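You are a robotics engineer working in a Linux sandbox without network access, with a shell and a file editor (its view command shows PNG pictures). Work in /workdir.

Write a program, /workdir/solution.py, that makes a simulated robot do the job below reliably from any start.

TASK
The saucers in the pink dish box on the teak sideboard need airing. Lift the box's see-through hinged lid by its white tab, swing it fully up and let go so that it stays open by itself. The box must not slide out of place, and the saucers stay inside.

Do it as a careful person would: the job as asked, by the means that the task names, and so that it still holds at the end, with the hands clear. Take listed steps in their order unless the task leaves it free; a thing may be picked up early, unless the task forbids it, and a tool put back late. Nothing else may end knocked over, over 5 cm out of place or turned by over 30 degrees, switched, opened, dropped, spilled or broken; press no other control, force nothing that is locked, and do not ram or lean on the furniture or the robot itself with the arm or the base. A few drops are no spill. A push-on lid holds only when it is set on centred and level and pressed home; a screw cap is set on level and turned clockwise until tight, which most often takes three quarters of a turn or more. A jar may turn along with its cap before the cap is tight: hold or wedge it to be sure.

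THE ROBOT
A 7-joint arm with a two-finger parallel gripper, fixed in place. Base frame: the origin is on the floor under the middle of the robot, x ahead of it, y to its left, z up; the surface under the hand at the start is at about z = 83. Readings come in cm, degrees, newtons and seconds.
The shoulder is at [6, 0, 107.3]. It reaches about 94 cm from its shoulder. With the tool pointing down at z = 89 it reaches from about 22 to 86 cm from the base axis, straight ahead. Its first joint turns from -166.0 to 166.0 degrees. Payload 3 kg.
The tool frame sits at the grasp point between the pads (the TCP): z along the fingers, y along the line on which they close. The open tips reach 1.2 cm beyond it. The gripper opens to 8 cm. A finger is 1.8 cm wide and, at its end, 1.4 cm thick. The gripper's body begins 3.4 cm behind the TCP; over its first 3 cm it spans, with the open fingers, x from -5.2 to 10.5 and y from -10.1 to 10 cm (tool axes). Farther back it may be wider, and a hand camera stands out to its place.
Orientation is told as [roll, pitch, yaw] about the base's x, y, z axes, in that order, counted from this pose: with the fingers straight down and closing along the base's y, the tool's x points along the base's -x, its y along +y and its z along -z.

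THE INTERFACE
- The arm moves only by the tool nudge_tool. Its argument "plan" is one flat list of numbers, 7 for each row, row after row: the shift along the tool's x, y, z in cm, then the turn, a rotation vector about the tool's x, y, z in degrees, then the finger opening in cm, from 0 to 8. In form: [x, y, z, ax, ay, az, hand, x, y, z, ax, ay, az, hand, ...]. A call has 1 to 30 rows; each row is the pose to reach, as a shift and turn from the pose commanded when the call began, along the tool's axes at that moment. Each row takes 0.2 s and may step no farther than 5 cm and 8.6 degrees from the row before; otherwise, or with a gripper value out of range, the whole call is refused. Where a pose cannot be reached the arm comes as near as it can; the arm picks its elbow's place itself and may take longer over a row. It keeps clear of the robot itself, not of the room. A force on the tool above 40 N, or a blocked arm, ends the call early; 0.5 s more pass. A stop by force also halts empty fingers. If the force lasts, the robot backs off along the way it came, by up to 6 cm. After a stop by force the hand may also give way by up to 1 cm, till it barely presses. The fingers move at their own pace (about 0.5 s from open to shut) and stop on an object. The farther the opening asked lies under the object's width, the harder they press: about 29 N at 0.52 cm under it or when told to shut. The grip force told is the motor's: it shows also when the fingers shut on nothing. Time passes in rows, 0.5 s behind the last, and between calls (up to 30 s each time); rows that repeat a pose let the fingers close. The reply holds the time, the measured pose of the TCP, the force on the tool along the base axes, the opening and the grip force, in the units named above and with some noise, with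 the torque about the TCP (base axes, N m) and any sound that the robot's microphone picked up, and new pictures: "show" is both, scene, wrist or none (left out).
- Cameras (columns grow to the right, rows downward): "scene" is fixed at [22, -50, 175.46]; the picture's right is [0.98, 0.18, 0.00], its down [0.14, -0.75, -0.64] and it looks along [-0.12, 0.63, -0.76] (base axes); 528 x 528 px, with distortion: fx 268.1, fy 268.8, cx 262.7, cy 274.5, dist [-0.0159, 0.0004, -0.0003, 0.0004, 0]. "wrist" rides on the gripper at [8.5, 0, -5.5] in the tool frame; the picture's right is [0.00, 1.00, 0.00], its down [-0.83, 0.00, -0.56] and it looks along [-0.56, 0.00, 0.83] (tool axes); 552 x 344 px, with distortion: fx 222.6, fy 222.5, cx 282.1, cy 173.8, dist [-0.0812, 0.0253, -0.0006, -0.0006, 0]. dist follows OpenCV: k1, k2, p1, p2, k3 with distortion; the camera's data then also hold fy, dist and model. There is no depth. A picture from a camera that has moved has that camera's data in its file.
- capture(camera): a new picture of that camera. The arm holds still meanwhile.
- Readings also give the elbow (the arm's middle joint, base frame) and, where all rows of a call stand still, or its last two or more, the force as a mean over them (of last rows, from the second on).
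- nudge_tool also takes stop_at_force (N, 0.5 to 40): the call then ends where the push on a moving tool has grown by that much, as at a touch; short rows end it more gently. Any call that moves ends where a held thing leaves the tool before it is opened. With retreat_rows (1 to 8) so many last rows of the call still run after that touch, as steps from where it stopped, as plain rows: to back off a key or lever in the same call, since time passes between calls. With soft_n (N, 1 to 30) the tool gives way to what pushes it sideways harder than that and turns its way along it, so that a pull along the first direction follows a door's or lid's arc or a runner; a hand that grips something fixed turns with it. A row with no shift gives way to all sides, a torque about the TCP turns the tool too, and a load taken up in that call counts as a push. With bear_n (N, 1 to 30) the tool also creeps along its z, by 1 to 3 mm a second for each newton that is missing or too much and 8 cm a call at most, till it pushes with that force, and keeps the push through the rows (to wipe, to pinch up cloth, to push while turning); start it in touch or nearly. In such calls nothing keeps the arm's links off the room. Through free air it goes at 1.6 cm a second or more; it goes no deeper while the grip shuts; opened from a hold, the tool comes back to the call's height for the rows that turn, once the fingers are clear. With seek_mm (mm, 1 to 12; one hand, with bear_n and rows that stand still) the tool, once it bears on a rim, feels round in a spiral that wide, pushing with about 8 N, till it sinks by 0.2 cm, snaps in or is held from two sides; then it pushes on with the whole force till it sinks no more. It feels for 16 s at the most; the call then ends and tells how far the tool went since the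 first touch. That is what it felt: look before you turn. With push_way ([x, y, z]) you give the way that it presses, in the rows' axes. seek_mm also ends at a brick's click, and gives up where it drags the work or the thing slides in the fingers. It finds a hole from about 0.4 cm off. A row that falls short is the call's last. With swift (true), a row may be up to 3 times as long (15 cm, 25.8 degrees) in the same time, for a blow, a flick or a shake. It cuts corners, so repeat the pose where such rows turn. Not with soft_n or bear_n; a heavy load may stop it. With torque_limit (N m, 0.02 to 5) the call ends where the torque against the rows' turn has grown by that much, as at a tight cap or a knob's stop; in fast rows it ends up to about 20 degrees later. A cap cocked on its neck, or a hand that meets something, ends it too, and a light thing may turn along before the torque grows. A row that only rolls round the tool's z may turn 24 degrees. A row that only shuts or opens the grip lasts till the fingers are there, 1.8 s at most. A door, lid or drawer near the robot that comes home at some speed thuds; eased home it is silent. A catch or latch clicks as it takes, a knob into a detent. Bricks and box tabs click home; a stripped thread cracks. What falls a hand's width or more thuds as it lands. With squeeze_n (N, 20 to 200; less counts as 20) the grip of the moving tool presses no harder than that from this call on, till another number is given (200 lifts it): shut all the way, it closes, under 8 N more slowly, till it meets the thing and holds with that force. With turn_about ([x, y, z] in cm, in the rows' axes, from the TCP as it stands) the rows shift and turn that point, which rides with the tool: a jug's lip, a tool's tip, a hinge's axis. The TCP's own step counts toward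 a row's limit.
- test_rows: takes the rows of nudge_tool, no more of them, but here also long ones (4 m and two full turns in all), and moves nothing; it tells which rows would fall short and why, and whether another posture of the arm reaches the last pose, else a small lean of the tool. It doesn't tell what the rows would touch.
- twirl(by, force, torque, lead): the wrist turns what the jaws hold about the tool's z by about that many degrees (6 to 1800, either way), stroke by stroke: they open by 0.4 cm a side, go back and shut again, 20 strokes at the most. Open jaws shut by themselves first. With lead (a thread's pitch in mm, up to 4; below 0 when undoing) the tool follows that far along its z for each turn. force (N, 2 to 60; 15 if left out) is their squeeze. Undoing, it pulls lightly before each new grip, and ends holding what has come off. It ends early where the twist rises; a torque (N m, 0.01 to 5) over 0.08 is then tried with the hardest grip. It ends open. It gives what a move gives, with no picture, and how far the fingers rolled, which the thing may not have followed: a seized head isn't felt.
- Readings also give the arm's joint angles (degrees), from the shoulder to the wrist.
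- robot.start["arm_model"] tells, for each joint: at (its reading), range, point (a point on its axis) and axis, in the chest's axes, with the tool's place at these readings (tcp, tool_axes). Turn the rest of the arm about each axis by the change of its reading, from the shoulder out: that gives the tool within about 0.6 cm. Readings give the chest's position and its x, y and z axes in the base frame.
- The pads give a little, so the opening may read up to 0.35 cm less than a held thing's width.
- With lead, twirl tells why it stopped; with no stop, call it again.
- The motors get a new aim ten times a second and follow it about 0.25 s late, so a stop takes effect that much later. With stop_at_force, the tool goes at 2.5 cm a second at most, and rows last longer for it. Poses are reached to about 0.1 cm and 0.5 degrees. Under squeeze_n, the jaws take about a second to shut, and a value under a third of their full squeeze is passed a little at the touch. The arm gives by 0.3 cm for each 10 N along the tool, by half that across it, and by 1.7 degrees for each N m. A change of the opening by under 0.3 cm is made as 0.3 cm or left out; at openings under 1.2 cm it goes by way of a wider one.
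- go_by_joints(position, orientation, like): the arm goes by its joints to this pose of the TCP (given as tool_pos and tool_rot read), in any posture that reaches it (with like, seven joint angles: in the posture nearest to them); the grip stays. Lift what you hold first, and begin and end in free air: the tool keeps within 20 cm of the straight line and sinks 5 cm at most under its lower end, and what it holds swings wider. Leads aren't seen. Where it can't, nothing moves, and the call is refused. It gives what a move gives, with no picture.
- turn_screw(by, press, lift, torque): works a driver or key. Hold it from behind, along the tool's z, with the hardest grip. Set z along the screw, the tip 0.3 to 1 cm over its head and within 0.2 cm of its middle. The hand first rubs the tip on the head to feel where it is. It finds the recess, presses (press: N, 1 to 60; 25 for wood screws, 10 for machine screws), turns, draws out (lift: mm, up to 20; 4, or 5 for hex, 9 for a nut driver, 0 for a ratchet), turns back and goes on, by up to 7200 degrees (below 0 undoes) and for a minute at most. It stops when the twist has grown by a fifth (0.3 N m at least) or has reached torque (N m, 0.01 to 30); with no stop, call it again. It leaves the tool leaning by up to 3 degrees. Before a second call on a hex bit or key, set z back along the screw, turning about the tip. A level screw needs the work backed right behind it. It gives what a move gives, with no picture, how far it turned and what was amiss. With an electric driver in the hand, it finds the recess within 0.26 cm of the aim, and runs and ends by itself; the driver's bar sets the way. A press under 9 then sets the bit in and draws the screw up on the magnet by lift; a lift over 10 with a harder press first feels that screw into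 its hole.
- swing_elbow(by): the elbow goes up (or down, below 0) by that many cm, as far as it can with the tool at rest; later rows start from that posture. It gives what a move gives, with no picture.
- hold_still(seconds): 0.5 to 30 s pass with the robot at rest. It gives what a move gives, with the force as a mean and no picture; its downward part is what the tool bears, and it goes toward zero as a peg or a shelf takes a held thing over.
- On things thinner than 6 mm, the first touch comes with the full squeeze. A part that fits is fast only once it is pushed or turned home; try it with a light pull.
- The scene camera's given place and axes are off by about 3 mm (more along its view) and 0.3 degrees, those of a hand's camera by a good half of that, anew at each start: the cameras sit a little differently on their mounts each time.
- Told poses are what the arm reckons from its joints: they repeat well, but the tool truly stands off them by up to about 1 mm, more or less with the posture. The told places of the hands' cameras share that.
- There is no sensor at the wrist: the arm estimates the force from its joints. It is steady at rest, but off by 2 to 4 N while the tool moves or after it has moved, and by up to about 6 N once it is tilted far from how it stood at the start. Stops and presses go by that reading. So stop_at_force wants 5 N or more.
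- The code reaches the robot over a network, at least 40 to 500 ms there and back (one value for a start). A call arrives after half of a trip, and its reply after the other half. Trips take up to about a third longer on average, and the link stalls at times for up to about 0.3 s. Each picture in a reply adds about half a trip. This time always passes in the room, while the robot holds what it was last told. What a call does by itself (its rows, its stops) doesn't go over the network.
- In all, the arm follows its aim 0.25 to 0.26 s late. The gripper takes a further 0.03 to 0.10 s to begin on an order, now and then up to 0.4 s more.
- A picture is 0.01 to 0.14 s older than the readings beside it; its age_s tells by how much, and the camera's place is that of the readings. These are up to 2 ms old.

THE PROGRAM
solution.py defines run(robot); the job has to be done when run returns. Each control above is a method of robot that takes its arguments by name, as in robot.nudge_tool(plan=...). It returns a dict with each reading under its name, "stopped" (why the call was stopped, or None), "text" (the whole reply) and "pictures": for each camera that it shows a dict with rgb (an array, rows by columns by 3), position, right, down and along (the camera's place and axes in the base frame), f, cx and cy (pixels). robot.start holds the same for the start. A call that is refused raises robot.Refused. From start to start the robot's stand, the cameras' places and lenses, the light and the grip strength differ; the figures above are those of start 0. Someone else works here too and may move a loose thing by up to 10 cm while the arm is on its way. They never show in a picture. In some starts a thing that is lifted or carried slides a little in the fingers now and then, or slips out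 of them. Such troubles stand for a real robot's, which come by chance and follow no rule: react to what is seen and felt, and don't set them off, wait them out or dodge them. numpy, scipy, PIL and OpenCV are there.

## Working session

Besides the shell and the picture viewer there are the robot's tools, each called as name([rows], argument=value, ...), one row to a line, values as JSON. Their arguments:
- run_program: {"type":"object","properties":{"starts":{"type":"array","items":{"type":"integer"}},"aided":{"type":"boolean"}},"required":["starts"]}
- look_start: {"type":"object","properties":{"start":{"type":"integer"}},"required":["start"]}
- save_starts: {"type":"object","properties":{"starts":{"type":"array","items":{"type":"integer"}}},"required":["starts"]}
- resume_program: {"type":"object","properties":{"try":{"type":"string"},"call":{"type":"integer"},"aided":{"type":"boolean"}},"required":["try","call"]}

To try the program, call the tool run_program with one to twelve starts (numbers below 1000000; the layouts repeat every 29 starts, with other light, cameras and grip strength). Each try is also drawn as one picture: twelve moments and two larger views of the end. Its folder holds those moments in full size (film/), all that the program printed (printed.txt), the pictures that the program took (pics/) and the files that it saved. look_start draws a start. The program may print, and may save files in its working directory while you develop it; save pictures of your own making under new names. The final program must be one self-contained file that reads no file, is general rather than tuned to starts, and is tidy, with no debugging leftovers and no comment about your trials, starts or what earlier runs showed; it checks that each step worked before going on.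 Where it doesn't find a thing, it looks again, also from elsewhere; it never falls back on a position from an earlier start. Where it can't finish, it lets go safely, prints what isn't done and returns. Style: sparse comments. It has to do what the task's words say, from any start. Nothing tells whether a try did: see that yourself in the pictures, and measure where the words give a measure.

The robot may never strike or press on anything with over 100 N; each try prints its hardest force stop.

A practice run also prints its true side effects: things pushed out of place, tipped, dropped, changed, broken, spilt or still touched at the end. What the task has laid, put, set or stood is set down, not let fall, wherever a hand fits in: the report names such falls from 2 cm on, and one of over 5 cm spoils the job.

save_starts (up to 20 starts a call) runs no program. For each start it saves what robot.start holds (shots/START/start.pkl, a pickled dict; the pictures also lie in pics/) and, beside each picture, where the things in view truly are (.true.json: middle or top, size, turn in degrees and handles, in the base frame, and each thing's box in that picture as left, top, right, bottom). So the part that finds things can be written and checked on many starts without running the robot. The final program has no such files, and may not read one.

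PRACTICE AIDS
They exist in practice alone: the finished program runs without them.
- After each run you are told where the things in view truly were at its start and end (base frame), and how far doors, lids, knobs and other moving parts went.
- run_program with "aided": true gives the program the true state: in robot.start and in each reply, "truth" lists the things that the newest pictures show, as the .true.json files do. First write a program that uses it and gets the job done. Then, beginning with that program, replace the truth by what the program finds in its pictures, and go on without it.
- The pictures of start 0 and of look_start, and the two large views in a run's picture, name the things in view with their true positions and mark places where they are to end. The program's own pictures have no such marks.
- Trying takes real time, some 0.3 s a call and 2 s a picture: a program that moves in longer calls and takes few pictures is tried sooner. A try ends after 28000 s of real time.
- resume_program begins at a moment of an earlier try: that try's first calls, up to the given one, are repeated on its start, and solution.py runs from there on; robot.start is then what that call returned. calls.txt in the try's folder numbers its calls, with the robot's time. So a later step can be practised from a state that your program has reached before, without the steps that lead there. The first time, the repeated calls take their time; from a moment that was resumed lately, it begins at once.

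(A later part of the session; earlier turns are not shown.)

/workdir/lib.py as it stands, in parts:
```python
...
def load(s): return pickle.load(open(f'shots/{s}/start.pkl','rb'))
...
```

```bash
cd /workdir && wc -l main.py && cat main.py
```

```text
572 main.py
"""Open the pink dish box: pinch its white tab, swing the lid up to its stop, let go.

Where the lid's rear corner meets something behind the box, the box is eased
forward by just the room that the lid needs, and always by less than 5 cm.
Lengths are in cm, angles in degrees.
"""
from collections import namedtuple
from contextlib import suppress

import cv2
import numpy as np
from scipy.optimize import least_squares
from scipy.spatial import ConvexHull
from scipy.spatial.transform import Rotation

X, Y, Z = np.eye(3)

# The box's shape, from the middle of its hinge: x to the rear, y along the hinge, z up.
TAB_FRONT, TAB_BACK, TAB_HALF, TAB_BOTTOM, TAB_TOP = -29.5, -27.0, 4.0, 0.3, 0.9
TAB = np.array([TAB_FRONT, 0.0, (TAB_BOTTOM + TAB_TOP) / 2])
RIM_FRONT, RIM_HALF, RIM_TOP = -28.1, 21.6, -0.3
LID_FRONT = -26.95
LID_SECTIONS = ((0.0, 13.3, 20.3), (14.6, 11.4, 18.2))  # height, half depth, half length
LID_CORNER_RADIUS = 3.0
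HEEL = np.array([-1.66, 0.0, 13.95])  # the lid's rear top corner
BOX_MIDDLE = np.array([-13.7, 0.0, 0.0])
HINGE_HEIGHT = 12.8
OPEN_ANGLE = 60.0

SURFACE_Z = 83.0
OPEN_ENOUGH = 58.0
OUT_OF_PLACE = 5.0
MAX_SHIFT = 4.6
HEEL_CLEARANCE = 0.15
FINGER_REACH = 1.2
GAP_FOR_TAB = 2.6
HELD_WIDTH = (0.4, 1.1)
ATTEMPTS = 6
CELL = 0.3


def turn(axis, degrees):
    return Rotation.from_rotvec(np.radians(degrees) * axis).as_matrix()


DOWN = np.diag([-1.0, 1.0, -1.0])
DOWN_SIDEWAYS = turn(Z, 90) @ DOWN
LEVEL = turn(Y, -90) @ DOWN_SIDEWAYS

# Where the hand takes its pictures from, in the box's axes.
FRONT_VIEW = np.array([-39.0, -13.0, 37.0])
TOP_VIEW = np.array([-22.0, -12.0, 39.0])
ABOVE_TAB = (TAB + [-4.2, 0, 17], turn(Y, -10) @ DOWN_SIDEWAYS)
BEFORE_TAB = (TAB + [-8, 0, 7], turn(Y, -60) @ DOWN_SIDEWAYS)
VIEW_OFFSETS = np.array([[0.0, 0, 0], [3, -6, 2], [-3, 5, 0]])
POSE = ("x", "y", "z", "yaw")


class Box(namedtuple("Box", "x y z yaw angle")):
    """The middle of the hinge, the box's heading and how far the lid is open."""

    @property
    def hinge(self):
        return np.array(self[:3])

    @property
    def axes(self):
        return turn(Z, self.yaw)

    @property
    def lid_axes(self):
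        return self.axes @ turn(Y, self.angle)

    def on_box(self, points):
        return self.hinge + np.asarray(points, float) @ self.axes.T

    def on_lid(self, points):
        return self.hinge + np.asarray(points, float) @ self.lid_axes.T

    def moved(self, shift):
        return Box(*(self.hinge + shift), self.yaw, self.angle)

    def at(self, angle):
        return self._replace(angle=angle)


# ---------------------------------------------------------------- seeing

class Picture:
    def __init__(self, data):
        self.data = data
        self.position = np.array(data["position"], float)
        self.axes = np.array([data["right"], data["down"], data["along"]], float)
        rgb = cv2.GaussianBlur(data["rgb"].astype(np.float32), (0, 0), 0.7)
        red, green, blue = cv2.split(rgb / self.white_level(rgb))
        self.white = 2 * green - red
        self.pink = (red + blue) / 2 - green
        self.pink_mask = ((red - green > 0.08 * (red + green)) & (blue > 0.95 * green)
                          & (red > 0.4)).astype(np.float32)

    @staticmethod
    def white_level(rgb):
        """The colour of bright, nearly neutral things in this light."""
        pixels = rgb.reshape(-1, 3)
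        darkest = pixels.min(axis=1)
        bright = pixels[darkest >= np.percentile(darkest, 65)] + 1.0
        greenness = bright[:, 1] / bright[:, [0, 2]].mean(axis=1)
        neutral = bright[greenness >= np.median(greenness)]
        tint = np.median(neutral / neutral.mean(axis=1, keepdims=True), axis=0)
        return (tint * max(np.percentile(darkest, 95), 40)).astype(np.float32)

    def project(self, points):
        d = self.data
        local = (np.asarray(points, float) - self.position) @ self.axes.T
        depth = np.maximum(local[..., 2], 1e-3)
        x, y = np.clip(local[..., 0] / depth, -2, 2), np.clip(local[..., 1] / depth, -2, 2)
        k1, k2, p1, p2, k3 = d.get("dist", np.zeros(5))
        r2 = np.minimum(x * x + y * y, 3.2)
        radial = 1 + r2 * (k1 + r2 * (k2 + r2 * k3))
        u = x * radial + 2 * p1 * x * y + p2 * (r2 + 2 * x * x)
        v = y * radial + 2 * p2 * x * y + p1 * (r2 + 2 * y * y)
        return np.stack([d["f"] * u + d["cx"], d.get("fy", d["f"]) * v + d["cy"]], axis=-1)

    def sample(self, channel, pixels):
        """Values at a grid of pixels; NaN outside the picture."""
        return cv2.remap(getattr(self, channel), pixels.astype(np.float32), None, cv2.INTER_LINEAR,
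                         borderMode=cv2.BORDER_CONSTANT, borderValue=np.nan)


def level_grid(middle, half, step):
    ticks = np.arange(-half, half + step / 2, step)
    x, y = np.meshgrid(ticks, ticks, indexing="ij")
    return np.stack([x, y, np.zeros_like(x)], axis=-1) + middle


def top_view(pictures, channel, grid):
    """A channel laid onto a level grid, averaged over the pictures that show each cell."""
    views = np.array([p.sample(channel, p.project(grid)) for p in pictures])
    count = np.maximum(np.isfinite(views).sum(axis=0), 1)
    return (np.nansum(views, axis=0) / count).astype(np.float32)


def peak_of(score, grid):
    return grid[np.unravel_index(score.argmax(), score.shape)]


def find_pink(pictures):
    """A rough place for the box: the largest pink patch within reach, or None."""
    grid = level_grid((SURFACE_Z + HINGE_HEIGHT / 2) * Z, 100, 1.0)
    pink = top_view(pictures, "pink_mask", grid) * (np.hypot(grid[..., 0], grid[..., 1]) < 95)
    density = cv2.GaussianBlur(pink, (0, 0), 10)
    if density.max() < 0.02:
        return None
    peak = peak_of(density, grid)
    patch = grid[(pink > 0.2) & (np.linalg.norm(grid - peak, axis=-1) < 55)]
    middle = np.percentile(patch, [8, 92], axis=0).mean(axis=0)
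    return Box(*(middle - BOX_MIDDLE)[:2], SURFACE_Z + HINGE_HEIGHT, 0.0, 0.0)


def band_mean(view, yaw, x_range, y_range):
    """For each cell of a top view, the mean over a rectangle set off from it."""
    half = CELL * np.ceil(np.hypot(np.abs(x_range).max(), np.abs(y_range).max()) / CELL)
    x, y, _ = np.moveaxis(level_grid(np.zeros(3), half, CELL) @ turn(Z, yaw), -1, 0)
    kernel = (x >= min(x_range)) & (x <= max(x_range)) & (y >= min(y_range)) & (y <= max(y_range))
    return cv2.filter2D(view, -1, (kernel / kernel.sum()).astype(np.float32))


def find_tab(pictures, guess, half, heights=(0,)):
    """The shut box whose tab best shows as a white plate across a pink rim, or None."""
    front = [TAB_FRONT, 0, TAB_TOP]
    best, best_score = None, 0.1
    for height in heights:
        grid = level_grid(guess.on_box(front) + height * Z, half + 12, CELL)
        white = top_view(pictures, "white", grid)
        pink = top_view(pictures, "pink", grid + (RIM_TOP - TAB_TOP) * Z)
        for yaw in guess.yaw + np.arange(-36, 37, 6):
            plate = np.minimum(*(band_mean(white, yaw, (0.1, 2.2), (s, 3.8 * s)) for s in (-1, 1)))
            beside = np.maximum(*(band_mean(white, yaw, (0, 2), (4.2 * s, 6 * s)) for s in (-1, 1)))
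            before = band_mean(white, yaw, (-1.2, -0.2), (-4, 4))
            rim = np.minimum(*(band_mean(pink, yaw, (1.2, 2.0), (5 * s, 11 * s)) for s in (-1, 1)))
            score = np.maximum(plate - np.maximum(beside, before), 0) * np.clip(rim / 0.15, 0, 1.5)
            if score.max() > best_score:
                best_score = score.max()
                best = Box(*(peak_of(score, grid) - turn(Z, yaw) @ front), yaw, 0.0)
    return best


def find_rim(pictures, guess):
    """The box near the guess whose rim best parts pink from not pink."""
    front = [RIM_FRONT, 0, RIM_TOP]
    grid = level_grid(guess.on_box(front), 38, CELL)
    pink = top_view(pictures, "pink", grid)

    def rise(inside, outside):
        return band_mean(pink, guess.yaw, *inside) - band_mean(pink, guess.yaw, *outside)

    score = rise(((0, 1.2), (-18, 18)), ((-1.8, -0.4), (-18, 18)))
    for s in (-1, 1):
        score += rise(((3, 12), (s * (RIM_HALF - 1.2), s * RIM_HALF)),
                      ((3, 12), (s * (RIM_HALF + 0.2), s * (RIM_HALF + 1.4)))) / 2
    return guess.moved(peak_of(score, grid) - guess.on_box(front))


# A straight piece of outline; the channel is higher on the side that `inward` points to.
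Edge = namedtuple("Edge", "part channel start end inward")


def lid_edges(picture, box):
    """The tab's outline as this camera sees it, and the lid's lower front edge."""
    eye = (picture.position - box.hinge) @ box.lid_axes
    z = TAB_BOTTOM if eye[0] < TAB_FRONT else TAB_TOP
    edges = [Edge("tab", "white", (TAB_FRONT, y, z), (TAB_FRONT, y + 3.2, z), X + Z)
             for y in (-3.3, 0.1)]
    for side in (-1, 1):
        y = side * TAB_HALF
        z = TAB_BOTTOM if side * eye[1] > TAB_HALF else TAB_TOP
        edges.append(Edge("tab", "white", (TAB_FRONT + 0.2, y, z), (TAB_BACK - 0.6, y, z), -side * Y))
    edges += [Edge("lid", "white", (LID_FRONT, y, 0), (LID_FRONT, y + 3, 0), X + Z)
              for y in (-16.5, -13, -9.5, 6.5, 10, 13.5)]
    return edges


def rim_edges(picture, box):
    """The rim's ends, and its front if the camera is not looking at the wall below it."""
    edges = [Edge("rim", "pink", (x, side * RIM_HALF, RIM_TOP), (x + 4, side * RIM_HALF, RIM_TOP),
                  -side * Y) for side in (-1, 1) for x in (-24, -20, -16)]
    if ((picture.position - box.hinge) @ box.axes)[0] > RIM_FRONT:
        edges += [Edge("rim", "pink", (RIM_FRONT, y, RIM_TOP), (RIM_FRONT, y + 4, RIM_TOP), X)
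                  for y in (-17, -13, -9, 5, 9, 13)]
    return edges


def place(box, edge, points):
    return box.on_box(points) if edge.part == "rim" else box.on_lid(points)


def measure_edge(picture, box, edge, reach):
    """Where the edge's middle shows within `reach` of the model: (pixel, normal), or None."""
    points = np.linspace(edge.start, edge.end, 13)
    pixels = picture.project(place(box, edge, points))
    along = pixels[-1] - pixels[0]
    normal = np.array([-along[1], along[0]]) / max(np.linalg.norm(along), 1e-6)
    inner = picture.project(place(box, edge, points[6] + 0.1 * edge.inward))
    normal *= np.sign(normal @ (inner - pixels[6]))
    distance = np.linalg.norm(place(box, edge, points[6]) - picture.position)
    span = max(reach * picture.data["f"] / distance, 2.5)
    offsets = np.arange(-span - 1, span + 1.1, 0.25)
    profile = picture.sample(edge.channel, pixels[:, None] + offsets[:, None] * normal).mean(axis=0)
    if np.isnan(profile).any():
        return None
    offsets, rise = offsets[4:-4], profile[8:] - profile[:-8]
    peak = np.argmax(rise * (1 - 0.4 * (offsets / span) ** 2))
    if rise[peak] < 0.04 or peak in (0, len(rise) - 1):
        return None
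    weight = np.maximum(rise - 0.6 * rise[peak], 0) * (abs(offsets - offsets[peak]) < 2)
    return pixels[6] + normal * np.average(offsets, weights=weight), normal


def refine(pictures, box, edges_of, free, reaches):
    """Fit the free fields of the box to its edges.

    Also gives, for each picture, the parts of the edges that agree with the fit.
    """
    misses, found = [], []
    for reach in reaches:
        found = [(picture, edge, *hit) for picture in pictures for edge in edges_of(picture, box)
                 if (hit := measure_edge(picture, box, edge, reach))]

        def changed(change):
            return box._replace(**{name: getattr(box, name) + c for name, c in zip(free, change)})

        def residuals(change):
            trial = changed(change)
            return np.array([
                normal @ (picture.project(place(trial, edge, np.add(edge.start, edge.end) / 2)) - pixel)
                for picture, edge, pixel, normal in found] + list(0.05 * change))

        fit = least_squares(residuals, np.zeros(len(free)), loss="cauchy", f_scale=1.0)
        box, misses = changed(fit.x), fit.fun
    return box, [[edge.part for (seen_in, edge, *_), miss in zip(found, misses)
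                  if seen_in is picture and abs(miss) < 2.2] for picture in pictures]


def lid_corners():
    arc = np.radians(np.arange(0, 91, 30))
    r = LID_CORNER_RADIUS
    return BOX_MIDDLE + np.array([
        (sx * (depth - r + r * np.cos(a)), sy * (length - r + r * np.sin(a)), height)
        for height, depth, length in LID_SECTIONS for sx in (-1, 1) for sy in (-1, 1) for a in arc])


def outline_contrast(picture, box):
    """How much paler the picture is just inside the lid's outline than just outside."""
    corners = box.on_lid(lid_corners())
    local = (corners - picture.position) @ picture.axes.T
    ring = corners[ConvexHull(local[:, :2] / local[:, 2:]).vertices]
    ring = np.vstack([ring, ring[:1]])
    length = np.r_[0, np.cumsum(np.linalg.norm(np.diff(ring, axis=0), axis=1))]
    even = np.linspace(0, length[-1], 200, endpoint=False)
    pixels = picture.project(np.stack([np.interp(even, length, c) for c in ring.T], axis=1))
    along = np.roll(pixels, -1, axis=0) - np.roll(pixels, 1, axis=0)
    inward = along[:, ::-1] * [-1, 1] / (np.linalg.norm(along, axis=1, keepdims=True) + 1e-6)
    offsets = np.array([1, 2, 3, 4, -1, -2, -3, -4])
    values = picture.sample("white", pixels[:, None] + offsets[:, None] * inward[:, None])
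    rise = np.nan_to_num(values[:, :4].mean(axis=1) - values[:, 4:].mean(axis=1))
    return np.clip(rise, -0.1, 0.4).mean()


def measure_opened(pictures, guess):
    """The box's place and its lid's angle, whatever that is, or None."""
    box, parts = refine(pictures, find_rim(pictures, guess), rim_edges, ("x", "y", "yaw"), (1.5, 0.8, 0.5))
    if sum(map(len, parts)) < 8:
        return None
    angles = np.arange(-2, OPEN_ANGLE + 8, 0.5)
    contrast = [np.mean([outline_contrast(p, box.at(a)) for p in pictures]) for a in angles]
    if max(contrast) < 0.08:
        return None
    return refine(pictures, box.at(angles[np.argmax(contrast)]), lid_edges, ("angle",), (0.6, 0.4))[0]


# ---------------------------------------------------------------- moving

class Halted(Exception):
    """The arm did not get where it was sent."""


class Arm:
    """Takes poses in the base frame and sends them as rows in the tool's frame."""

    def __init__(self, robot):
        self.robot = robot
        self.reply = robot.start
        self.opening = 8.0
        self.position, self.axes = self.measured()

    def measured(self):
        angles = Rotation.from_euler("xyz", self.reply["tool_rot"], degrees=True)
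        return np.array(self.reply["tool_pos"], float), angles.as_matrix() @ DOWN

    @property
    def holds_tab(self):
        return self.opening == 0 and HELD_WIDTH[0] < self.reply["gripper_width"] < HELD_WIDTH[1]

    def follow(self, poses, **options):
        """Run through the poses; False if the arm stopped or fell short."""
        for first in range(0, len(poses), 30):
            rows = poses[first:first + 30]
            plan = [float(value) for position, axes in rows for value in (
                *(position - self.position) @ self.axes,
                *Rotation.from_matrix(self.axes.T @ axes).as_rotvec(degrees=True), self.opening)]
            self.reply = self.robot.nudge_tool(plan=plan, **options)
            self.position, self.axes = rows[-1]
            if self.reply["stopped"] or np.linalg.norm(self.measured()[0] - self.position) > 1.0:
                self.position, self.axes = self.measured()
                return False
        return True

    def move(self, position, axes=None, step=3.5, **options):
        axes = self.axes if axes is None else axes
        shift = position - self.position
        twist = Rotation.from_matrix(axes @ self.axes.T).as_rotvec()
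        count = int(max(np.linalg.norm(shift) / step, np.degrees(np.linalg.norm(twist)) / 7)) + 1
        return self.follow([(self.position + t * shift, Rotation.from_rotvec(t * twist).as_matrix() @ self.axes)
                            for t in np.arange(1, count + 1) / count], **options)

    def go(self, position, axes=None):
        """A move through free air, which has to arrive."""
        if not self.move(position, axes):
            raise Halted(self.reply["stopped"] or "a pose is out of reach")

    def set_fingers(self, opening):
        self.opening = opening
        self.move(self.position)

    def look(self, camera="wrist"):
        return Picture(self.robot.capture(camera=camera)["pictures"][camera])


# ---------------------------------------------------------------- the job

class Job:
    def __init__(self, robot):
        self.robot = robot
        self.arm = Arm(robot)
        self.box = None
        self.home = None  # the box as it stood when its tab was first held
        self.backstop = None  # a point on what the lid's heel has met
        self.at_tab = False
        self.grip_point = None  # the TCP in the lid's axes

    def look_from(self, position, axes=DOWN_SIDEWAYS, box=None):
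        box = box or self.box
        self.arm.go(box.on_box(position), box.axes @ axes)
        return self.arm.look()

    def search(self, pictures):
        """Find the pink of the box, looking round if the pictures don't show it."""
        rough = find_pink(pictures)
        for heading in (0, 45, 90, -45, -90):
            if rough:
                break
            position = turn(Z, heading) @ [36, 0, SURFACE_Z + 52]
            self.arm.go(position)
            self.arm.go(position, turn(Z, heading) @ DOWN)
            rough = find_pink([self.arm.look(), self.arm.look("scene")])
        return rough

    def sight_tab(self, offset):
        """Measure the shut box from afar, then from close by; False if the views disagree."""
        self.arm.go(self.box.on_box(FRONT_VIEW + offset))
        front = self.look_from(FRONT_VIEW + offset)
        box = find_tab([front], self.box, 22)
        if not box:
            self.box = self.search([front, self.arm.look("scene")]) or self.box
            return False
        self.box = box
        far = [front, self.look_from(TOP_VIEW)]
        box = find_tab(far, box, 4, np.arange(-9, 9.1, 1.5))
        if not box or not self.fit_tab(far, box, (1.0, 0.6)):
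            return False
        self.arm.go(self.box.on_box(FRONT_VIEW))
        above = self.look_from(*ABOVE_TAB)
        box = find_tab([above], self.box, 10)
        if not box or np.linalg.norm(box.on_box(TAB) - self.box.on_box(TAB)) > 2.5:
            return False
        self.box = refine([front, above], self.box, lid_edges, POSE, (1.0, 0.6))[0]
        return self.fit_tab([above, self.look_from(*BEFORE_TAB)], self.box, (0.9, 0.4, 0.3))

    def fit_tab(self, pictures, guess, reaches):
        box, parts = refine(pictures, guess, lid_edges, POSE, reaches)
        agreed = all(seen.count("tab") >= 3 for seen in parts)
        if agreed:
            self.box = box
        return agreed

    def inspect(self):
        """Measure the box and its lid with the hand clear of them; False if they aren't seen."""
        for offset in VIEW_OFFSETS:
            pictures = [self.look_from(FRONT_VIEW + offset), self.look_from(TOP_VIEW + offset * Y)]
            self.arm.go(self.box.on_box(FRONT_VIEW))
            box = measure_opened(pictures, self.box)
            if box:
                self.box = box.at(float(np.clip(box.angle, 0, OPEN_ANGLE)))
                return True
        return False

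    def hand_pose(self, box, back=0.0):
        return box.on_lid(self.grip_point - back * X), box.lid_axes @ LEVEL

    def held_box(self):
        """The box as the pose of the hand on its tab tells it."""
        position, axes = self.arm.measured()
        lid = self.box.axes.T @ axes @ LEVEL.T
        box = self.box.at(np.degrees(np.arctan2(lid[0, 2], lid[0, 0])))
        return box.moved((position - box.on_lid(self.grip_point)) * (X + Y))

    def grip(self):
        """Pinch the tab from above and below. Near the rim only its overhang can be taken."""
        arm, box = self.arm, self.box
        overlap = 1.0 if box.angle < 7 else 1.5
        self.grip_point = TAB + (overlap - FINGER_REACH) * X
        if self.home:
            arm.go(box.on_lid(BEFORE_TAB[0]), box.lid_axes @ BEFORE_TAB[1])
        arm.opening = GAP_FOR_TAB
        arm.go(*self.hand_pose(box, back=3.5))
        self.at_tab = True
        if not arm.move(*self.hand_pose(box), step=0.4, stop_at_force=12):
            return False
        arm.set_fingers(0.0)
        return arm.holds_tab

    def shift(self, box):
        return np.linalg.norm(box.on_box(BOX_MIDDLE) - self.home.on_box(BOX_MIDDLE))

    def room_lacking(self, box, backstop):
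        return (box.on_lid(HEEL) - backstop) @ box.axes[:, 0]

    def eased(self, angle):
        """The box with its lid at this angle, drawn forward just clear of the backstop."""
        if self.backstop is None:
            return self.box.at(angle)
        lacking = self.room_lacking(self.box.at(min(angle, OPEN_ANGLE)), self.backstop)
        forward = max(min(lacking, MAX_SHIFT - self.shift(self.box)), 0)
        return self.box.at(angle).moved(-forward * self.box.axes[:, 0])

    def swing_to(self, goal, force):
        count = int(np.clip(abs(goal - self.box.angle) / 0.7, 2, 30))
        path = [self.eased(a) for a in np.linspace(self.box.angle, goal, count + 1)[1:]]
        arrived = self.arm.follow([self.hand_pose(box) for box in path], stop_at_force=force)
        self.box = path[-1] if arrived else self.held_box()
        return arrived

    def swing(self):
        """Swing the held lid up till its stop, a slip or a block; False if it is blocked."""
        last_stop = None
        for goal in (8.0, 28.0, 48.0, OPEN_ANGLE + 0.7):
            while self.box.angle < goal - 0.3:
                feeling = self.backstop is None and goal > 8
                arrived = self.swing_to(goal, 8 if feeling else 16)
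                if not self.arm.holds_tab:
                    return True
                if arrived or self.box.angle > OPEN_ANGLE - 1:
                    break
                repeated = last_stop is not None and self.box.angle - last_stop < 2.5
                last_stop = self.box.angle
                if self.backstop is not None:
                    if repeated:
                        return False
                    continue
                # The force estimate can jump; a stop that would cost too much room has to repeat.
                backstop = self.box.on_lid(HEEL) - HEEL_CLEARANCE * self.box.axes[:, 0]
                cost = self.shift(self.box) + self.room_lacking(self.box.at(OPEN_ANGLE), backstop)
                if repeated or cost < OUT_OF_PLACE:
                    self.backstop, last_stop = backstop, None
        if self.box.angle > OPEN_ANGLE:
            self.swing_to(OPEN_ANGLE, 16)
        return True

    def let_go(self):
        arm = self.arm
        if self.at_tab:
            arm.set_fingers(GAP_FOR_TAB)
            arm.move(arm.position - 7 * arm.axes[:, 2], step=1.5)
            self.at_tab = False
        arm.opening = 8.0

    def attempt(self, number):
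        """One go at the tab; False if another could not get any further."""
        if not self.home and not self.sight_tab(VIEW_OFFSETS[number % len(VIEW_OFFSETS)]):
            return True
        if not self.grip():
            return True
        self.home = self.home or self.box
        return self.swing()

    def do(self):
        """Open the lid; gives what isn't done, or None."""
        self.box = self.search([Picture(p) for p in self.robot.start["pictures"].values()])
        if not self.box:
            return "the pink box was not found, so its lid is still shut"
        for number in range(ATTEMPTS):
            try:
                hopeful = self.attempt(number)
            except Halted as halt:
                print(f"A move ended early: {halt}")
                hopeful = True
            self.let_go()
            if not self.home:
                continue
            if not self.inspect():
                return "the lid was lifted, but how it stands now could not be seen"
            if self.box.angle >= OPEN_ENOUGH or not hopeful:
                break
        if not self.home:
            self.arm.go(self.box.on_box(FRONT_VIEW))
            return "the tab could not be taken, so the lid is still shut"
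        shift = self.shift(self.box)
        print(f"The lid stands at {self.box.angle:.1f} degrees; the box has moved {shift:.1f} cm.")
        if self.box.angle < OPEN_ENOUGH:
            return "the lid is not fully up"
        return "the box is out of place" if shift > OUT_OF_PLACE else None


def run(robot):
    job = Job(robot)
    try:
        undone = job.do()
    except (Halted, robot.Refused) as error:
        undone = f"the arm could not go on ({error}), and the lid is not known to be open"
        with suppress(robot.Refused):
            job.let_go()
    print(f"Not done: {undone}." if undone else "Done: the lid stays fully up by itself.")
```

```bash
cd /workdir && cp main.py solution.py && python3 -c "import ast;ast.parse(open('solution.py').read())" && ls runs
```

```text
002_start1
004_start2
005_start0
006_start0
007_start0
008_start0
009_start1
009_start22
009_start5
009_start6
010_start10
010_start11
010_start19
010_start27
010_start29
010_start9
```

run_program(starts=[100,101,102])

```text
start 100: the program ran to its end; ended at 55 s after 26 calls; force stops 0; side effects: none; picture: runs/011_start100/film.png
truly, at the start (base frame, cm): pink dish box lid middle [36.7, 55.0, 105.4], turned to -0.0 degrees (shut 0.0, open 60.0); back blind slat middle [62.0, 29.3, 145.5], turned to 0.0 degrees (shut -2.0, open 70.0); back blind slat middle [62.0, 21.6, 145.5], turned to 0.0 degrees (shut -2.0, open 70.0); back blind slat middle [62.0, 36.9, 145.5], turned to 0.0 degrees (shut -2.0, open 70.0); back blind slat middle [62.0, 14.0, 145.5], turned to 0.0 degrees (shut -2.0, open 70.0); back blind slat middle [62.0, 44.6, 145.5], turned to 0.0 degrees (shut -2.0, open 70.0); back blind slat middle [62.0, 6.4, 145.5], turned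 to 0.0 degrees (shut -2.0, open 70.0); back blind slat middle [62.0, 52.2, 145.5], turned to 0.0 degrees (shut -2.0, open 70.0); back blind slat middle [62.0, -1.3, 145.5], turned to 0.0 degrees (shut -2.0, open 70.0); first back window middle [77.9, 22.4, 140.7], turned to 0.0 degrees (shut 0.0, open 60.0); back blind slat middle [62.0, 59.9, 145.5], turned to 0.0 degrees (shut -2.0, open 70.0); back blind slat middle [62.0, -8.9, 145.5], turned to 0.0 degrees (shut -2.0, open 70.0)
truly, at the end (base frame, cm): pink dish box lid middle [47.6, 55.0, 112.7], turned to 60.0 degrees (shut 0.0, open 60.0)
truly, parts that move: pink dish box lid turns from 0 (shut) to 60 (open) degrees: -0 at the start, -0 to 60 on the way, 60 at the end; back blind slat turns from -2 (shut) to 70 (open) degrees: 0 at the start, 0 to 8.1 on the way, 8.1 at the end; back blind slat turns from -2 (shut) to 70 (open) degrees: 0 at the start, 0 to 8.1 on the way, 8.1 at the end; back blind slat turns from -2 (shut) to 70 (open) degrees: 0 at the start, 0 to 8.1 on the way, 8.1 at the end; back blind slat turns from -2 (shut) to 70 (open) degrees: 0 at the start, 0 to 0 on the way, 0 at the end; back blind slat turns from -2 (shut) to 70 (open) degrees: 0 at the start, 0 to 8.1 on the way, 8.1 at the end; back blind slat turns from -2 (shut) to 70 (open) degrees: 0 at the start, 0 to 0 on the way, 0 at the end; back blind slat turns from -2 (shut) to 70 (open) degrees: 0 at the start, 0 to 8.1 on the way, 8.1 at the end
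The lid stands at 59.9 degrees; the box has moved 4.3 cm.
Done: the lid stays fully up by itself.

start 101: the program ran to its end; ended at 61 s after 26 calls; force stops 0; side effects: none; picture: runs/011_start101/film.png
truly, at the start (base frame, cm): pink dish box lid middle [36.7, 50.0, 105.4], turned to -0.0 degrees (shut 0.0, open 60.0)
truly, at the end (base frame, cm): pink dish box lid middle [47.6, 49.9, 112.7], turned to 60.0 degrees (shut 0.0, open 60.0)
truly, parts that move: pink dish box lid turns from 0 (shut) to 60 (open) degrees: -0 at the start, -0 to 60 on the way, 60 at the end; back blind slat turns from -2 (shut) to 70 (open) degrees: 0 at the start, 0 to 8.8 on the way, 8.8 at the end; back blind slat turns from -2 (shut) to 70 (open) degrees: 0 at the start, 0 to 8.8 on the way, 8.8 at the end; back blind slat turns from -2 (shut) to 70 (open) degrees: 0 at the start, 0 to 8.8 on the way, 8.8 at the end; back blind slat turns from -2 (shut) to 70 (open) degrees: 0 at the start, 0 to 8.8 on the way, 8.8 at the end; back blind slat turns from -2 (shut) to 70 (open) degrees: 0 at the start, 0 to 8.8 on the way, 8.8 at the end; back blind slat turns from -2 (shut) to 70 (open) degrees: 0 at the start, 0 to 8.8 on the way, 8.8 at the end; back blind slat turns from -2 (shut) to 70 (open) degrees: 0 at the start, 0 to 8.8 on the way, 8.8 at the end
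The lid stands at 60.0 degrees; the box has moved 4.3 cm.
Done: the lid stays fully up by itself.

start 102: the program ran to its end; ended at 51 s after 26 calls; force stops 0; side effects: none; picture: runs/011_start102/film.png
truly, at the start (base frame, cm): pink dish box lid middle [36.7, 55.0, 105.4], turned to -0.0 degrees (shut 0.0, open 60.0); back blind slat middle [62.0, 29.3, 145.5], turned to 0.0 degrees (shut -2.0, open 70.0); back blind slat middle [62.0, 36.9, 145.5], turned to 0.0 degrees (shut -2.0, open 70.0); back blind slat middle [62.0, 21.6, 145.5], turned to 0.0 degrees (shut -2.0, open 70.0); back blind slat middle [62.0, 44.6, 145.5], turned to 0.0 degrees (shut -2.0, open 70.0); back blind slat middle [62.0, 14.0, 145.5], turned to 0.0 degrees (shut -2.0, open 70.0); back blind slat middle [62.0, 52.2, 145.5], turned to 0.0 degrees (shut -2.0, open 70.0); back blind slat middle [62.0, 6.3, 145.5], turned to 0.0 degrees (shut -2.0, open 70.0); back blind slat middle [62.0, 59.9, 145.5], turned to 0.0 degrees (shut -2.0, open 70.0); back blind slat middle [62.0, -1.3, 145.5], turned to 0.0 degrees (shut -2.0, open 70.0)
truly, at the end (base frame, cm): pink dish box lid middle [47.6, 55.0, 112.7], turned to 60.0 degrees (shut 0.0, open 60.0)
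truly, parts that move: pink dish box lid turns from 0 (shut) to 60 (open) degrees: -0 at the start, -0 to 60 on the way, 60 at the end; back blind slat turns from -2 (shut) to 70 (open) degrees: 0 at the start, 0 to 4.5 on the way, 4.5 at the end; back blind slat turns from -2 (shut) to 70 (open) degrees: 0 at the start, 0 to 4.5 on the way, 4.5 at the end; back blind slat turns from -2 (shut) to 70 (open) degrees: 0 at the start, 0 to 4.5 on the way, 4.5 at the end; back blind slat turns from -2 (shut) to 70 (open) degrees: 0 at the start, 0 to 4.5 on the way, 4.5 at the end; back blind slat turns from -2 (shut) to 70 (open) degrees: 0 at the start, 0 to 0 on the way, 0 at the end; back blind slat turns from -2 (shut) to 70 (open) degrees: 0 at the start, 0 to 4.5 on the way, 4.5 at the end; back blind slat turns from -2 (shut) to 70 (open) degrees: 0 at the start, 0 to 0 on the way, 0 at the end
The lid stands at 60.0 degrees; the box has moved 4.3 cm.
Done: the lid stays fully up by itself.
```

```bash
cd /workdir && ls runs && cmp main.py solution.py && cat runs/011_start100/calls.txt | cut -c1-220
```

```text
002_start1
004_start2
005_start0
006_start0
007_start0
008_start0
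009_start1
009_start22
009_start5
009_start6
010_start10
010_start11
010_start19
010_start27
010_start29
010_start9
011_start100
011_start101
011_start102
1 2.7 s nudge_tool
2 6.0 s nudge_tool
3 6.2 s capture
4 8.6 s nudge_tool
5 8.8 s capture
6 11.9 s nudge_tool
7 14.1 s nudge_tool
8 14.3 s capture
9 16.9 s nudge_tool
10 17.1 s capture
11 19.0 s nudge_tool
12 21.6 s nudge_tool
13 22.7 s nudge_tool
14 25.6 s nudge_tool
15 31.9 s nudge_tool
16 35.8 s nudge_tool
17 39.4 s nudge_tool
18 43.7 s nudge_tool
19 44.8 s nudge_tool
20 46.8 s nudge_tool
21 48.5 s nudge_tool
22 51.0 s nudge_tool
23 51.1 s capture
24 53.0 s nudge_tool
25 53.2 s capture
26 55.0 s nudge_tool
```

View /workdir/runs/011_start100/film.png

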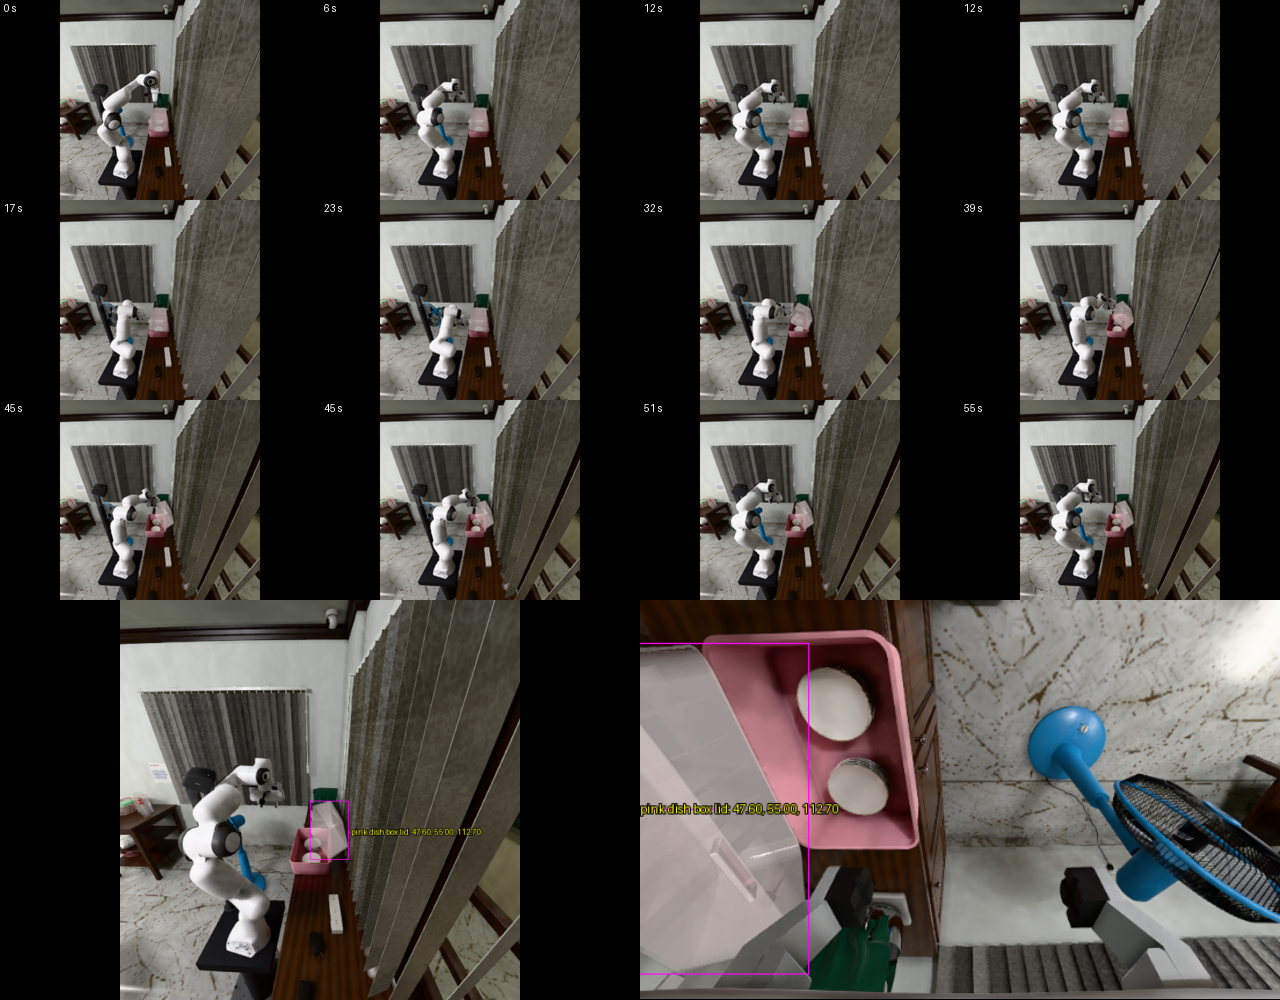

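```bash
cd /workdir
for s in 0 1 2; do echo == $s; ls shots/$s shots/$s/pics; python3 - <<E
import json,glob
for f in sorted(glob.glob('shots/$s/**/*.true.json',recursive=True)):
    d=json.load(open(f)); print(f)
    items = d if isinstance(d,list) else d.get('things',d)
    for t in (items if isinstance(items,list) else [items])[:6]: print('  ',json.dumps(t)[:420])
E
done; ls runs/011_start100 runs/011_start100/film runs/011_start100/pics
```

```text
== 0
shots/0:
pics
start.pkl

shots/0/pics:
000_scene.json
000_scene.png
000_scene.true.json
000_wrist.json
000_wrist.png
000_wrist.true.json
shots/0/pics/000_scene.true.json
   {"name": "pink dish box lid", "centre": [41.7, 50.0, 105.4], "handles": [[27.0, 50.0, 96.4]], "moves": "turns", "axis": [0.0, 1.0, 0.0], "pivot": [55.7, 50.0, 95.8], "now": -0.0, "shut_open": [0.0, 60.0], "box": [311, 178, 388, 265]}
   {"name": "back blind slat", "centre": [67.0, 16.6, 145.5], "moves": "turns", "axis": [0.0, 0.0, 1.0], "pivot": [67.0, 16.6, 0.0], "now": 0.0, "shut_open": [-2.0, 70.0], "box": [396, 99, 542, 310]}
   {"name": "back blind slat", "centre": [67.0, 24.3, 145.5], "moves": "turns", "axis": [0.0, 0.0, 1.0], "pivot": [67.0, 24.3, 0.0], "now": 0.0, "shut_open": [-2.0, 70.0], "box": [393, 61, 542, 294]}
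   {"name": "back blind slat", "centre": [67.0, 9.0, 145.5], "moves": "turns", "axis": [0.0, 0.0, 1.0], "pivot": [67.0, 9.0, 0.0], "now": 0.0, "shut_open": [-2.0, 70.0], "box": [398, 141, 541, 327]}
   {"name": "back blind slat", "centre": [67.0, 31.9, 145.5], "moves": "turns", "axis": [0.0, 0.0, 1.0], "pivot": [67.0, 31.9, 0.0], "now": 0.0, "shut_open": [-2.0, 70.0], "box": [390, 21, 542, 280]}
   {"name": "back blind slat", "centre": [67.0, 1.3, 145.5], "moves": "turns", "axis": [0.0, 0.0, 1.0], "pivot": [67.0, 1.3, 0.0], "now": 0.0, "shut_open": [-2.0, 70.0], "box": [402, 187, 541, 346]}
shots/0/pics/000_wrist.true.json
   {"name": "pink dish box lid", "centre": [41.7, 50.0, 105.4], "handles": [[27.0, 50.0, 96.4]], "moves": "turns", "axis": [0.0, 1.0, 0.0], "pivot": [55.7, 50.0, 95.8], "now": -0.0, "shut_open": [0.0, 60.0], "box": [341, -8, 571, 160]}
   {"name": "back blind slat", "centre": [67.0, 16.6, 145.5], "moves": "turns", "axis": [0.0, 0.0, 1.0], "pivot": [67.0, 16.6, 0.0], "now": 0.0, "shut_open": [-2.0, 70.0], "box": [265, 145, 285, 349]}
   {"name": "back blind slat", "centre": [67.0, 24.3, 145.5], "moves": "turns", "axis": [0.0, 0.0, 1.0], "pivot": [67.0, 24.3, 0.0], "now": 0.0, "shut_open": [-2.0, 70.0], "box": [305, 145, 346, 349]}
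   {"name": "back blind slat", "centre": [67.0, 9.0, 145.5], "moves": "turns", "axis": [0.0, 0.0, 1.0], "pivot": [67.0, 9.0, 0.0], "now": 0.0, "shut_open": [-2.0, 70.0], "box": [188, 145, 257, 349]}
   {"name": "back blind slat", "centre": [67.0, 31.9, 145.5], "moves": "turns", "axis": [0.0, 0.0, 1.0], "pivot": [67.0, 31.9, 0.0], "now": 0.0, "shut_open": [-2.0, 70.0], "box": [334, 145, 423, 349]}
   {"name": "back blind slat", "centre": [67.0, 1.3, 145.5], "moves": "turns", "axis": [0.0, 0.0, 1.0], "pivot": [67.0, 1.3, 0.0], "now": 0.0, "shut_open": [-2.0, 70.0], "box": [137, 145, 231, 349]}
== 1
shots/1:
pics
start.pkl

shots/1/pics:
000_scene.json
000_scene.png
000_scene.true.json
000_wrist.json
000_wrist.png
000_wrist.true.json
shots/1/pics/000_scene.true.json
   {"name": "pink dish box lid", "centre": [36.7, 55.0, 105.4], "handles": [[22.0, 55.0, 96.4]], "moves": "turns", "axis": [0.0, 1.0, 0.0], "pivot": [50.7, 55.0, 95.8], "now": -0.0, "shut_open": [0.0, 60.0], "box": [291, 343, 353, 412]}
   {"name": "back blind slat", "centre": [62.0, 14.0, 145.5], "moves": "turns", "axis": [0.0, 0.0, 1.0], "pivot": [62.0, 14.0, 0.0], "now": 0.0, "shut_open": [-2.0, 70.0], "box": [386, 135, 434, 476]}
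   {"name": "back blind slat", "centre": [62.0, 21.6, 145.5], "moves": "turns", "axis": [0.0, 0.0, 1.0], "pivot": [62.0, 21.6, 0.0], "now": 0.0, "shut_open": [-2.0, 70.0], "box": [379, 151, 419, 458]}
   {"name": "back blind slat", "centre": [62.0, 6.3, 145.5], "moves": "turns", "axis": [0.0, 0.0, 1.0], "pivot": [62.0, 6.3, 0.0], "now": 0.0, "shut_open": [-2.0, 70.0], "box": [394, 121, 453, 498]}
   {"name": "back blind slat", "centre": [62.0, 29.3, 145.5], "moves": "turns", "axis": [0.0, 0.0, 1.0], "pivot": [62.0, 29.3, 0.0], "now": 0.0, "shut_open": [-2.0, 70.0], "box": [373, 159, 407, 442]}
   {"name": "back blind slat", "centre": [62.0, -1.3, 145.5], "moves": "turns", "axis": [0.0, 0.0, 1.0], "pivot": [62.0, -1.3, 0.0], "now": 0.0, "shut_open": [-2.0, 70.0], "box": [404, 105, 477, 525]}
shots/1/pics/000_wrist.true.json
   {"name": "pink dish box lid", "centre": [36.7, 55.0, 105.4], "handles": [[22.0, 55.0, 96.4]], "moves": "turns", "axis": [0.0, 1.0, 0.0], "pivot": [50.7, 55.0, 95.8], "now": -0.0, "shut_open": [0.0, 60.0], "box": [373, -8, 571, 75]}
   {"name": "back blind slat", "centre": [62.0, 14.0, 145.5], "moves": "turns", "axis": [0.0, 0.0, 1.0], "pivot": [62.0, 14.0, 0.0], "now": 0.0, "shut_open": [-2.0, 70.0], "box": [203, 95, 272, 355]}
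   {"name": "back blind slat", "centre": [62.0, 21.6, 145.5], "moves": "turns", "axis": [0.0, 0.0, 1.0], "pivot": [62.0, 21.6, 0.0], "now": 0.0, "shut_open": [-2.0, 70.0], "box": [295, 97, 351, 355]}
   {"name": "back blind slat", "centre": [62.0, 6.3, 145.5], "moves": "turns", "axis": [0.0, 0.0, 1.0], "pivot": [62.0, 6.3, 0.0], "now": 0.0, "shut_open": [-2.0, 70.0], "box": [90, 96, 244, 354]}
   {"name": "back blind slat", "centre": [62.0, 29.3, 145.5], "moves": "turns", "axis": [0.0, 0.0, 1.0], "pivot": [62.0, 29.3, 0.0], "now": 0.0, "shut_open": [-2.0, 70.0], "box": [325, 96, 443, 340]}
   {"name": "back blind slat", "centre": [62.0, -1.3, 145.5], "moves": "turns", "axis": [0.0, 0.0, 1.0], "pivot": [62.0, -1.3, 0.0], "now": 0.0, "shut_open": [-2.0, 70.0], "box": [-8, 96, 215, 355]}
== 2
shots/2:
pics
start.pkl

shots/2/pics:
000_scene.json
000_scene.png
000_scene.true.json
000_wrist.json
000_wrist.png
000_wrist.true.json
shots/2/pics/000_scene.true.json
   {"name": "pink dish box lid", "centre": [36.7, 50.0, 105.4], "handles": [[22.0, 50.0, 96.4]], "moves": "turns", "axis": [0.0, 1.0, 0.0], "pivot": [50.7, 50.0, 95.8], "now": -0.0, "shut_open": [0.0, 60.0], "box": [224, 274, 325, 427]}
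   {"name": "back blind slat", "centre": [62.0, 39.6, 145.5], "moves": "turns", "axis": [0.0, 0.0, 1.0], "pivot": [62.0, 39.6, 0.0], "now": 0.0, "shut_open": [-2.0, 70.0], "box": [-17, 12, 210, 333]}
   {"name": "back blind slat", "centre": [62.0, 47.2, 145.5], "moves": "turns", "axis": [0.0, 0.0, 1.0], "pivot": [62.0, 47.2, 0.0], "now": 0.0, "shut_open": [-2.0, 70.0], "box": [-17, 122, 209, 356]}
   {"name": "back blind slat", "centre": [62.0, 31.9, 145.5], "moves": "turns", "axis": [0.0, 0.0, 1.0], "pivot": [62.0, 31.9, 0.0], "now": 0.0, "shut_open": [-2.0, 70.0], "box": [-17, -7, 210, 311]}
   {"name": "back blind slat", "centre": [62.0, 54.9, 145.5], "moves": "turns", "axis": [0.0, 0.0, 1.0], "pivot": [62.0, 54.9, 0.0], "now": 0.0, "shut_open": [-2.0, 70.0], "box": [-17, 241, 209, 380]}
   {"name": "back blind slat", "centre": [62.0, 24.3, 145.5], "moves": "turns", "axis": [0.0, 0.0, 1.0], "pivot": [62.0, 24.3, 0.0], "now": 0.0, "shut_open": [-2.0, 70.0], "box": [29, -7, 210, 292]}
shots/2/pics/000_wrist.true.json
   {"name": "pink dish box lid", "centre": [36.7, 50.0, 105.4], "handles": [[22.0, 50.0, 96.4]], "moves": "turns", "axis": [0.0, 1.0, 0.0], "pivot": [50.7, 50.0, 95.8], "now": -0.0, "shut_open": [0.0, 60.0], "box": [211, 52, 442, 208]}
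   {"name": "back blind slat", "centre": [62.0, 39.6, 145.5], "moves": "turns", "axis": [0.0, 0.0, 1.0], "pivot": [62.0, 39.6, 0.0], "now": 0.0, "shut_open": [-2.0, 70.0], "box": [256, 183, 275, 352]}
   {"name": "back blind slat", "centre": [62.0, 47.2, 145.5], "moves": "turns", "axis": [0.0, 0.0, 1.0], "pivot": [62.0, 47.2, 0.0], "now": 0.0, "shut_open": [-2.0, 70.0], "box": [294, 180, 312, 352]}
   {"name": "back blind slat", "centre": [62.0, 31.9, 145.5], "moves": "turns", "axis": [0.0, 0.0, 1.0], "pivot": [62.0, 31.9, 0.0], "now": 0.0, "shut_open": [-2.0, 70.0], "box": [204, 182, 254, 352]}
   {"name": "back blind slat", "centre": [62.0, 54.9, 145.5], "moves": "turns", "axis": [0.0, 0.0, 1.0], "pivot": [62.0, 54.9, 0.0], "now": 0.0, "shut_open": [-2.0, 70.0], "box": [318, 185, 360, 352]}
   {"name": "back blind slat", "centre": [62.0, 24.3, 145.5], "moves": "turns", "axis": [0.0, 0.0, 1.0], "pivot": [62.0, 24.3, 0.0], "now": 0.0, "shut_open": [-2.0, 70.0], "box": [152, 180, 233, 351]}
runs/011_start100:
calls.txt
film
film.png
pics
printed.txt
solution.py

runs/011_start100/film:
00_0s.png
01_6s.png
02_12s.png
03_12s.png
04_17s.png
05_23s.png
06_32s.png
07_39s.png
08_45s.png
09_45s.png
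10_51s.png
11_55s.png

runs/011_start100/pics:
000_scene.json
000_scene.png
000_wrist.json
000_wrist.png
004_wrist.json
004_wrist.png
006_wrist.json
006_wrist.png
010_wrist.json
010_wrist.png
012_wrist.json
012_wrist.png
031_wrist.json
031_wrist.png
033_wrist.json
033_wrist.png
```

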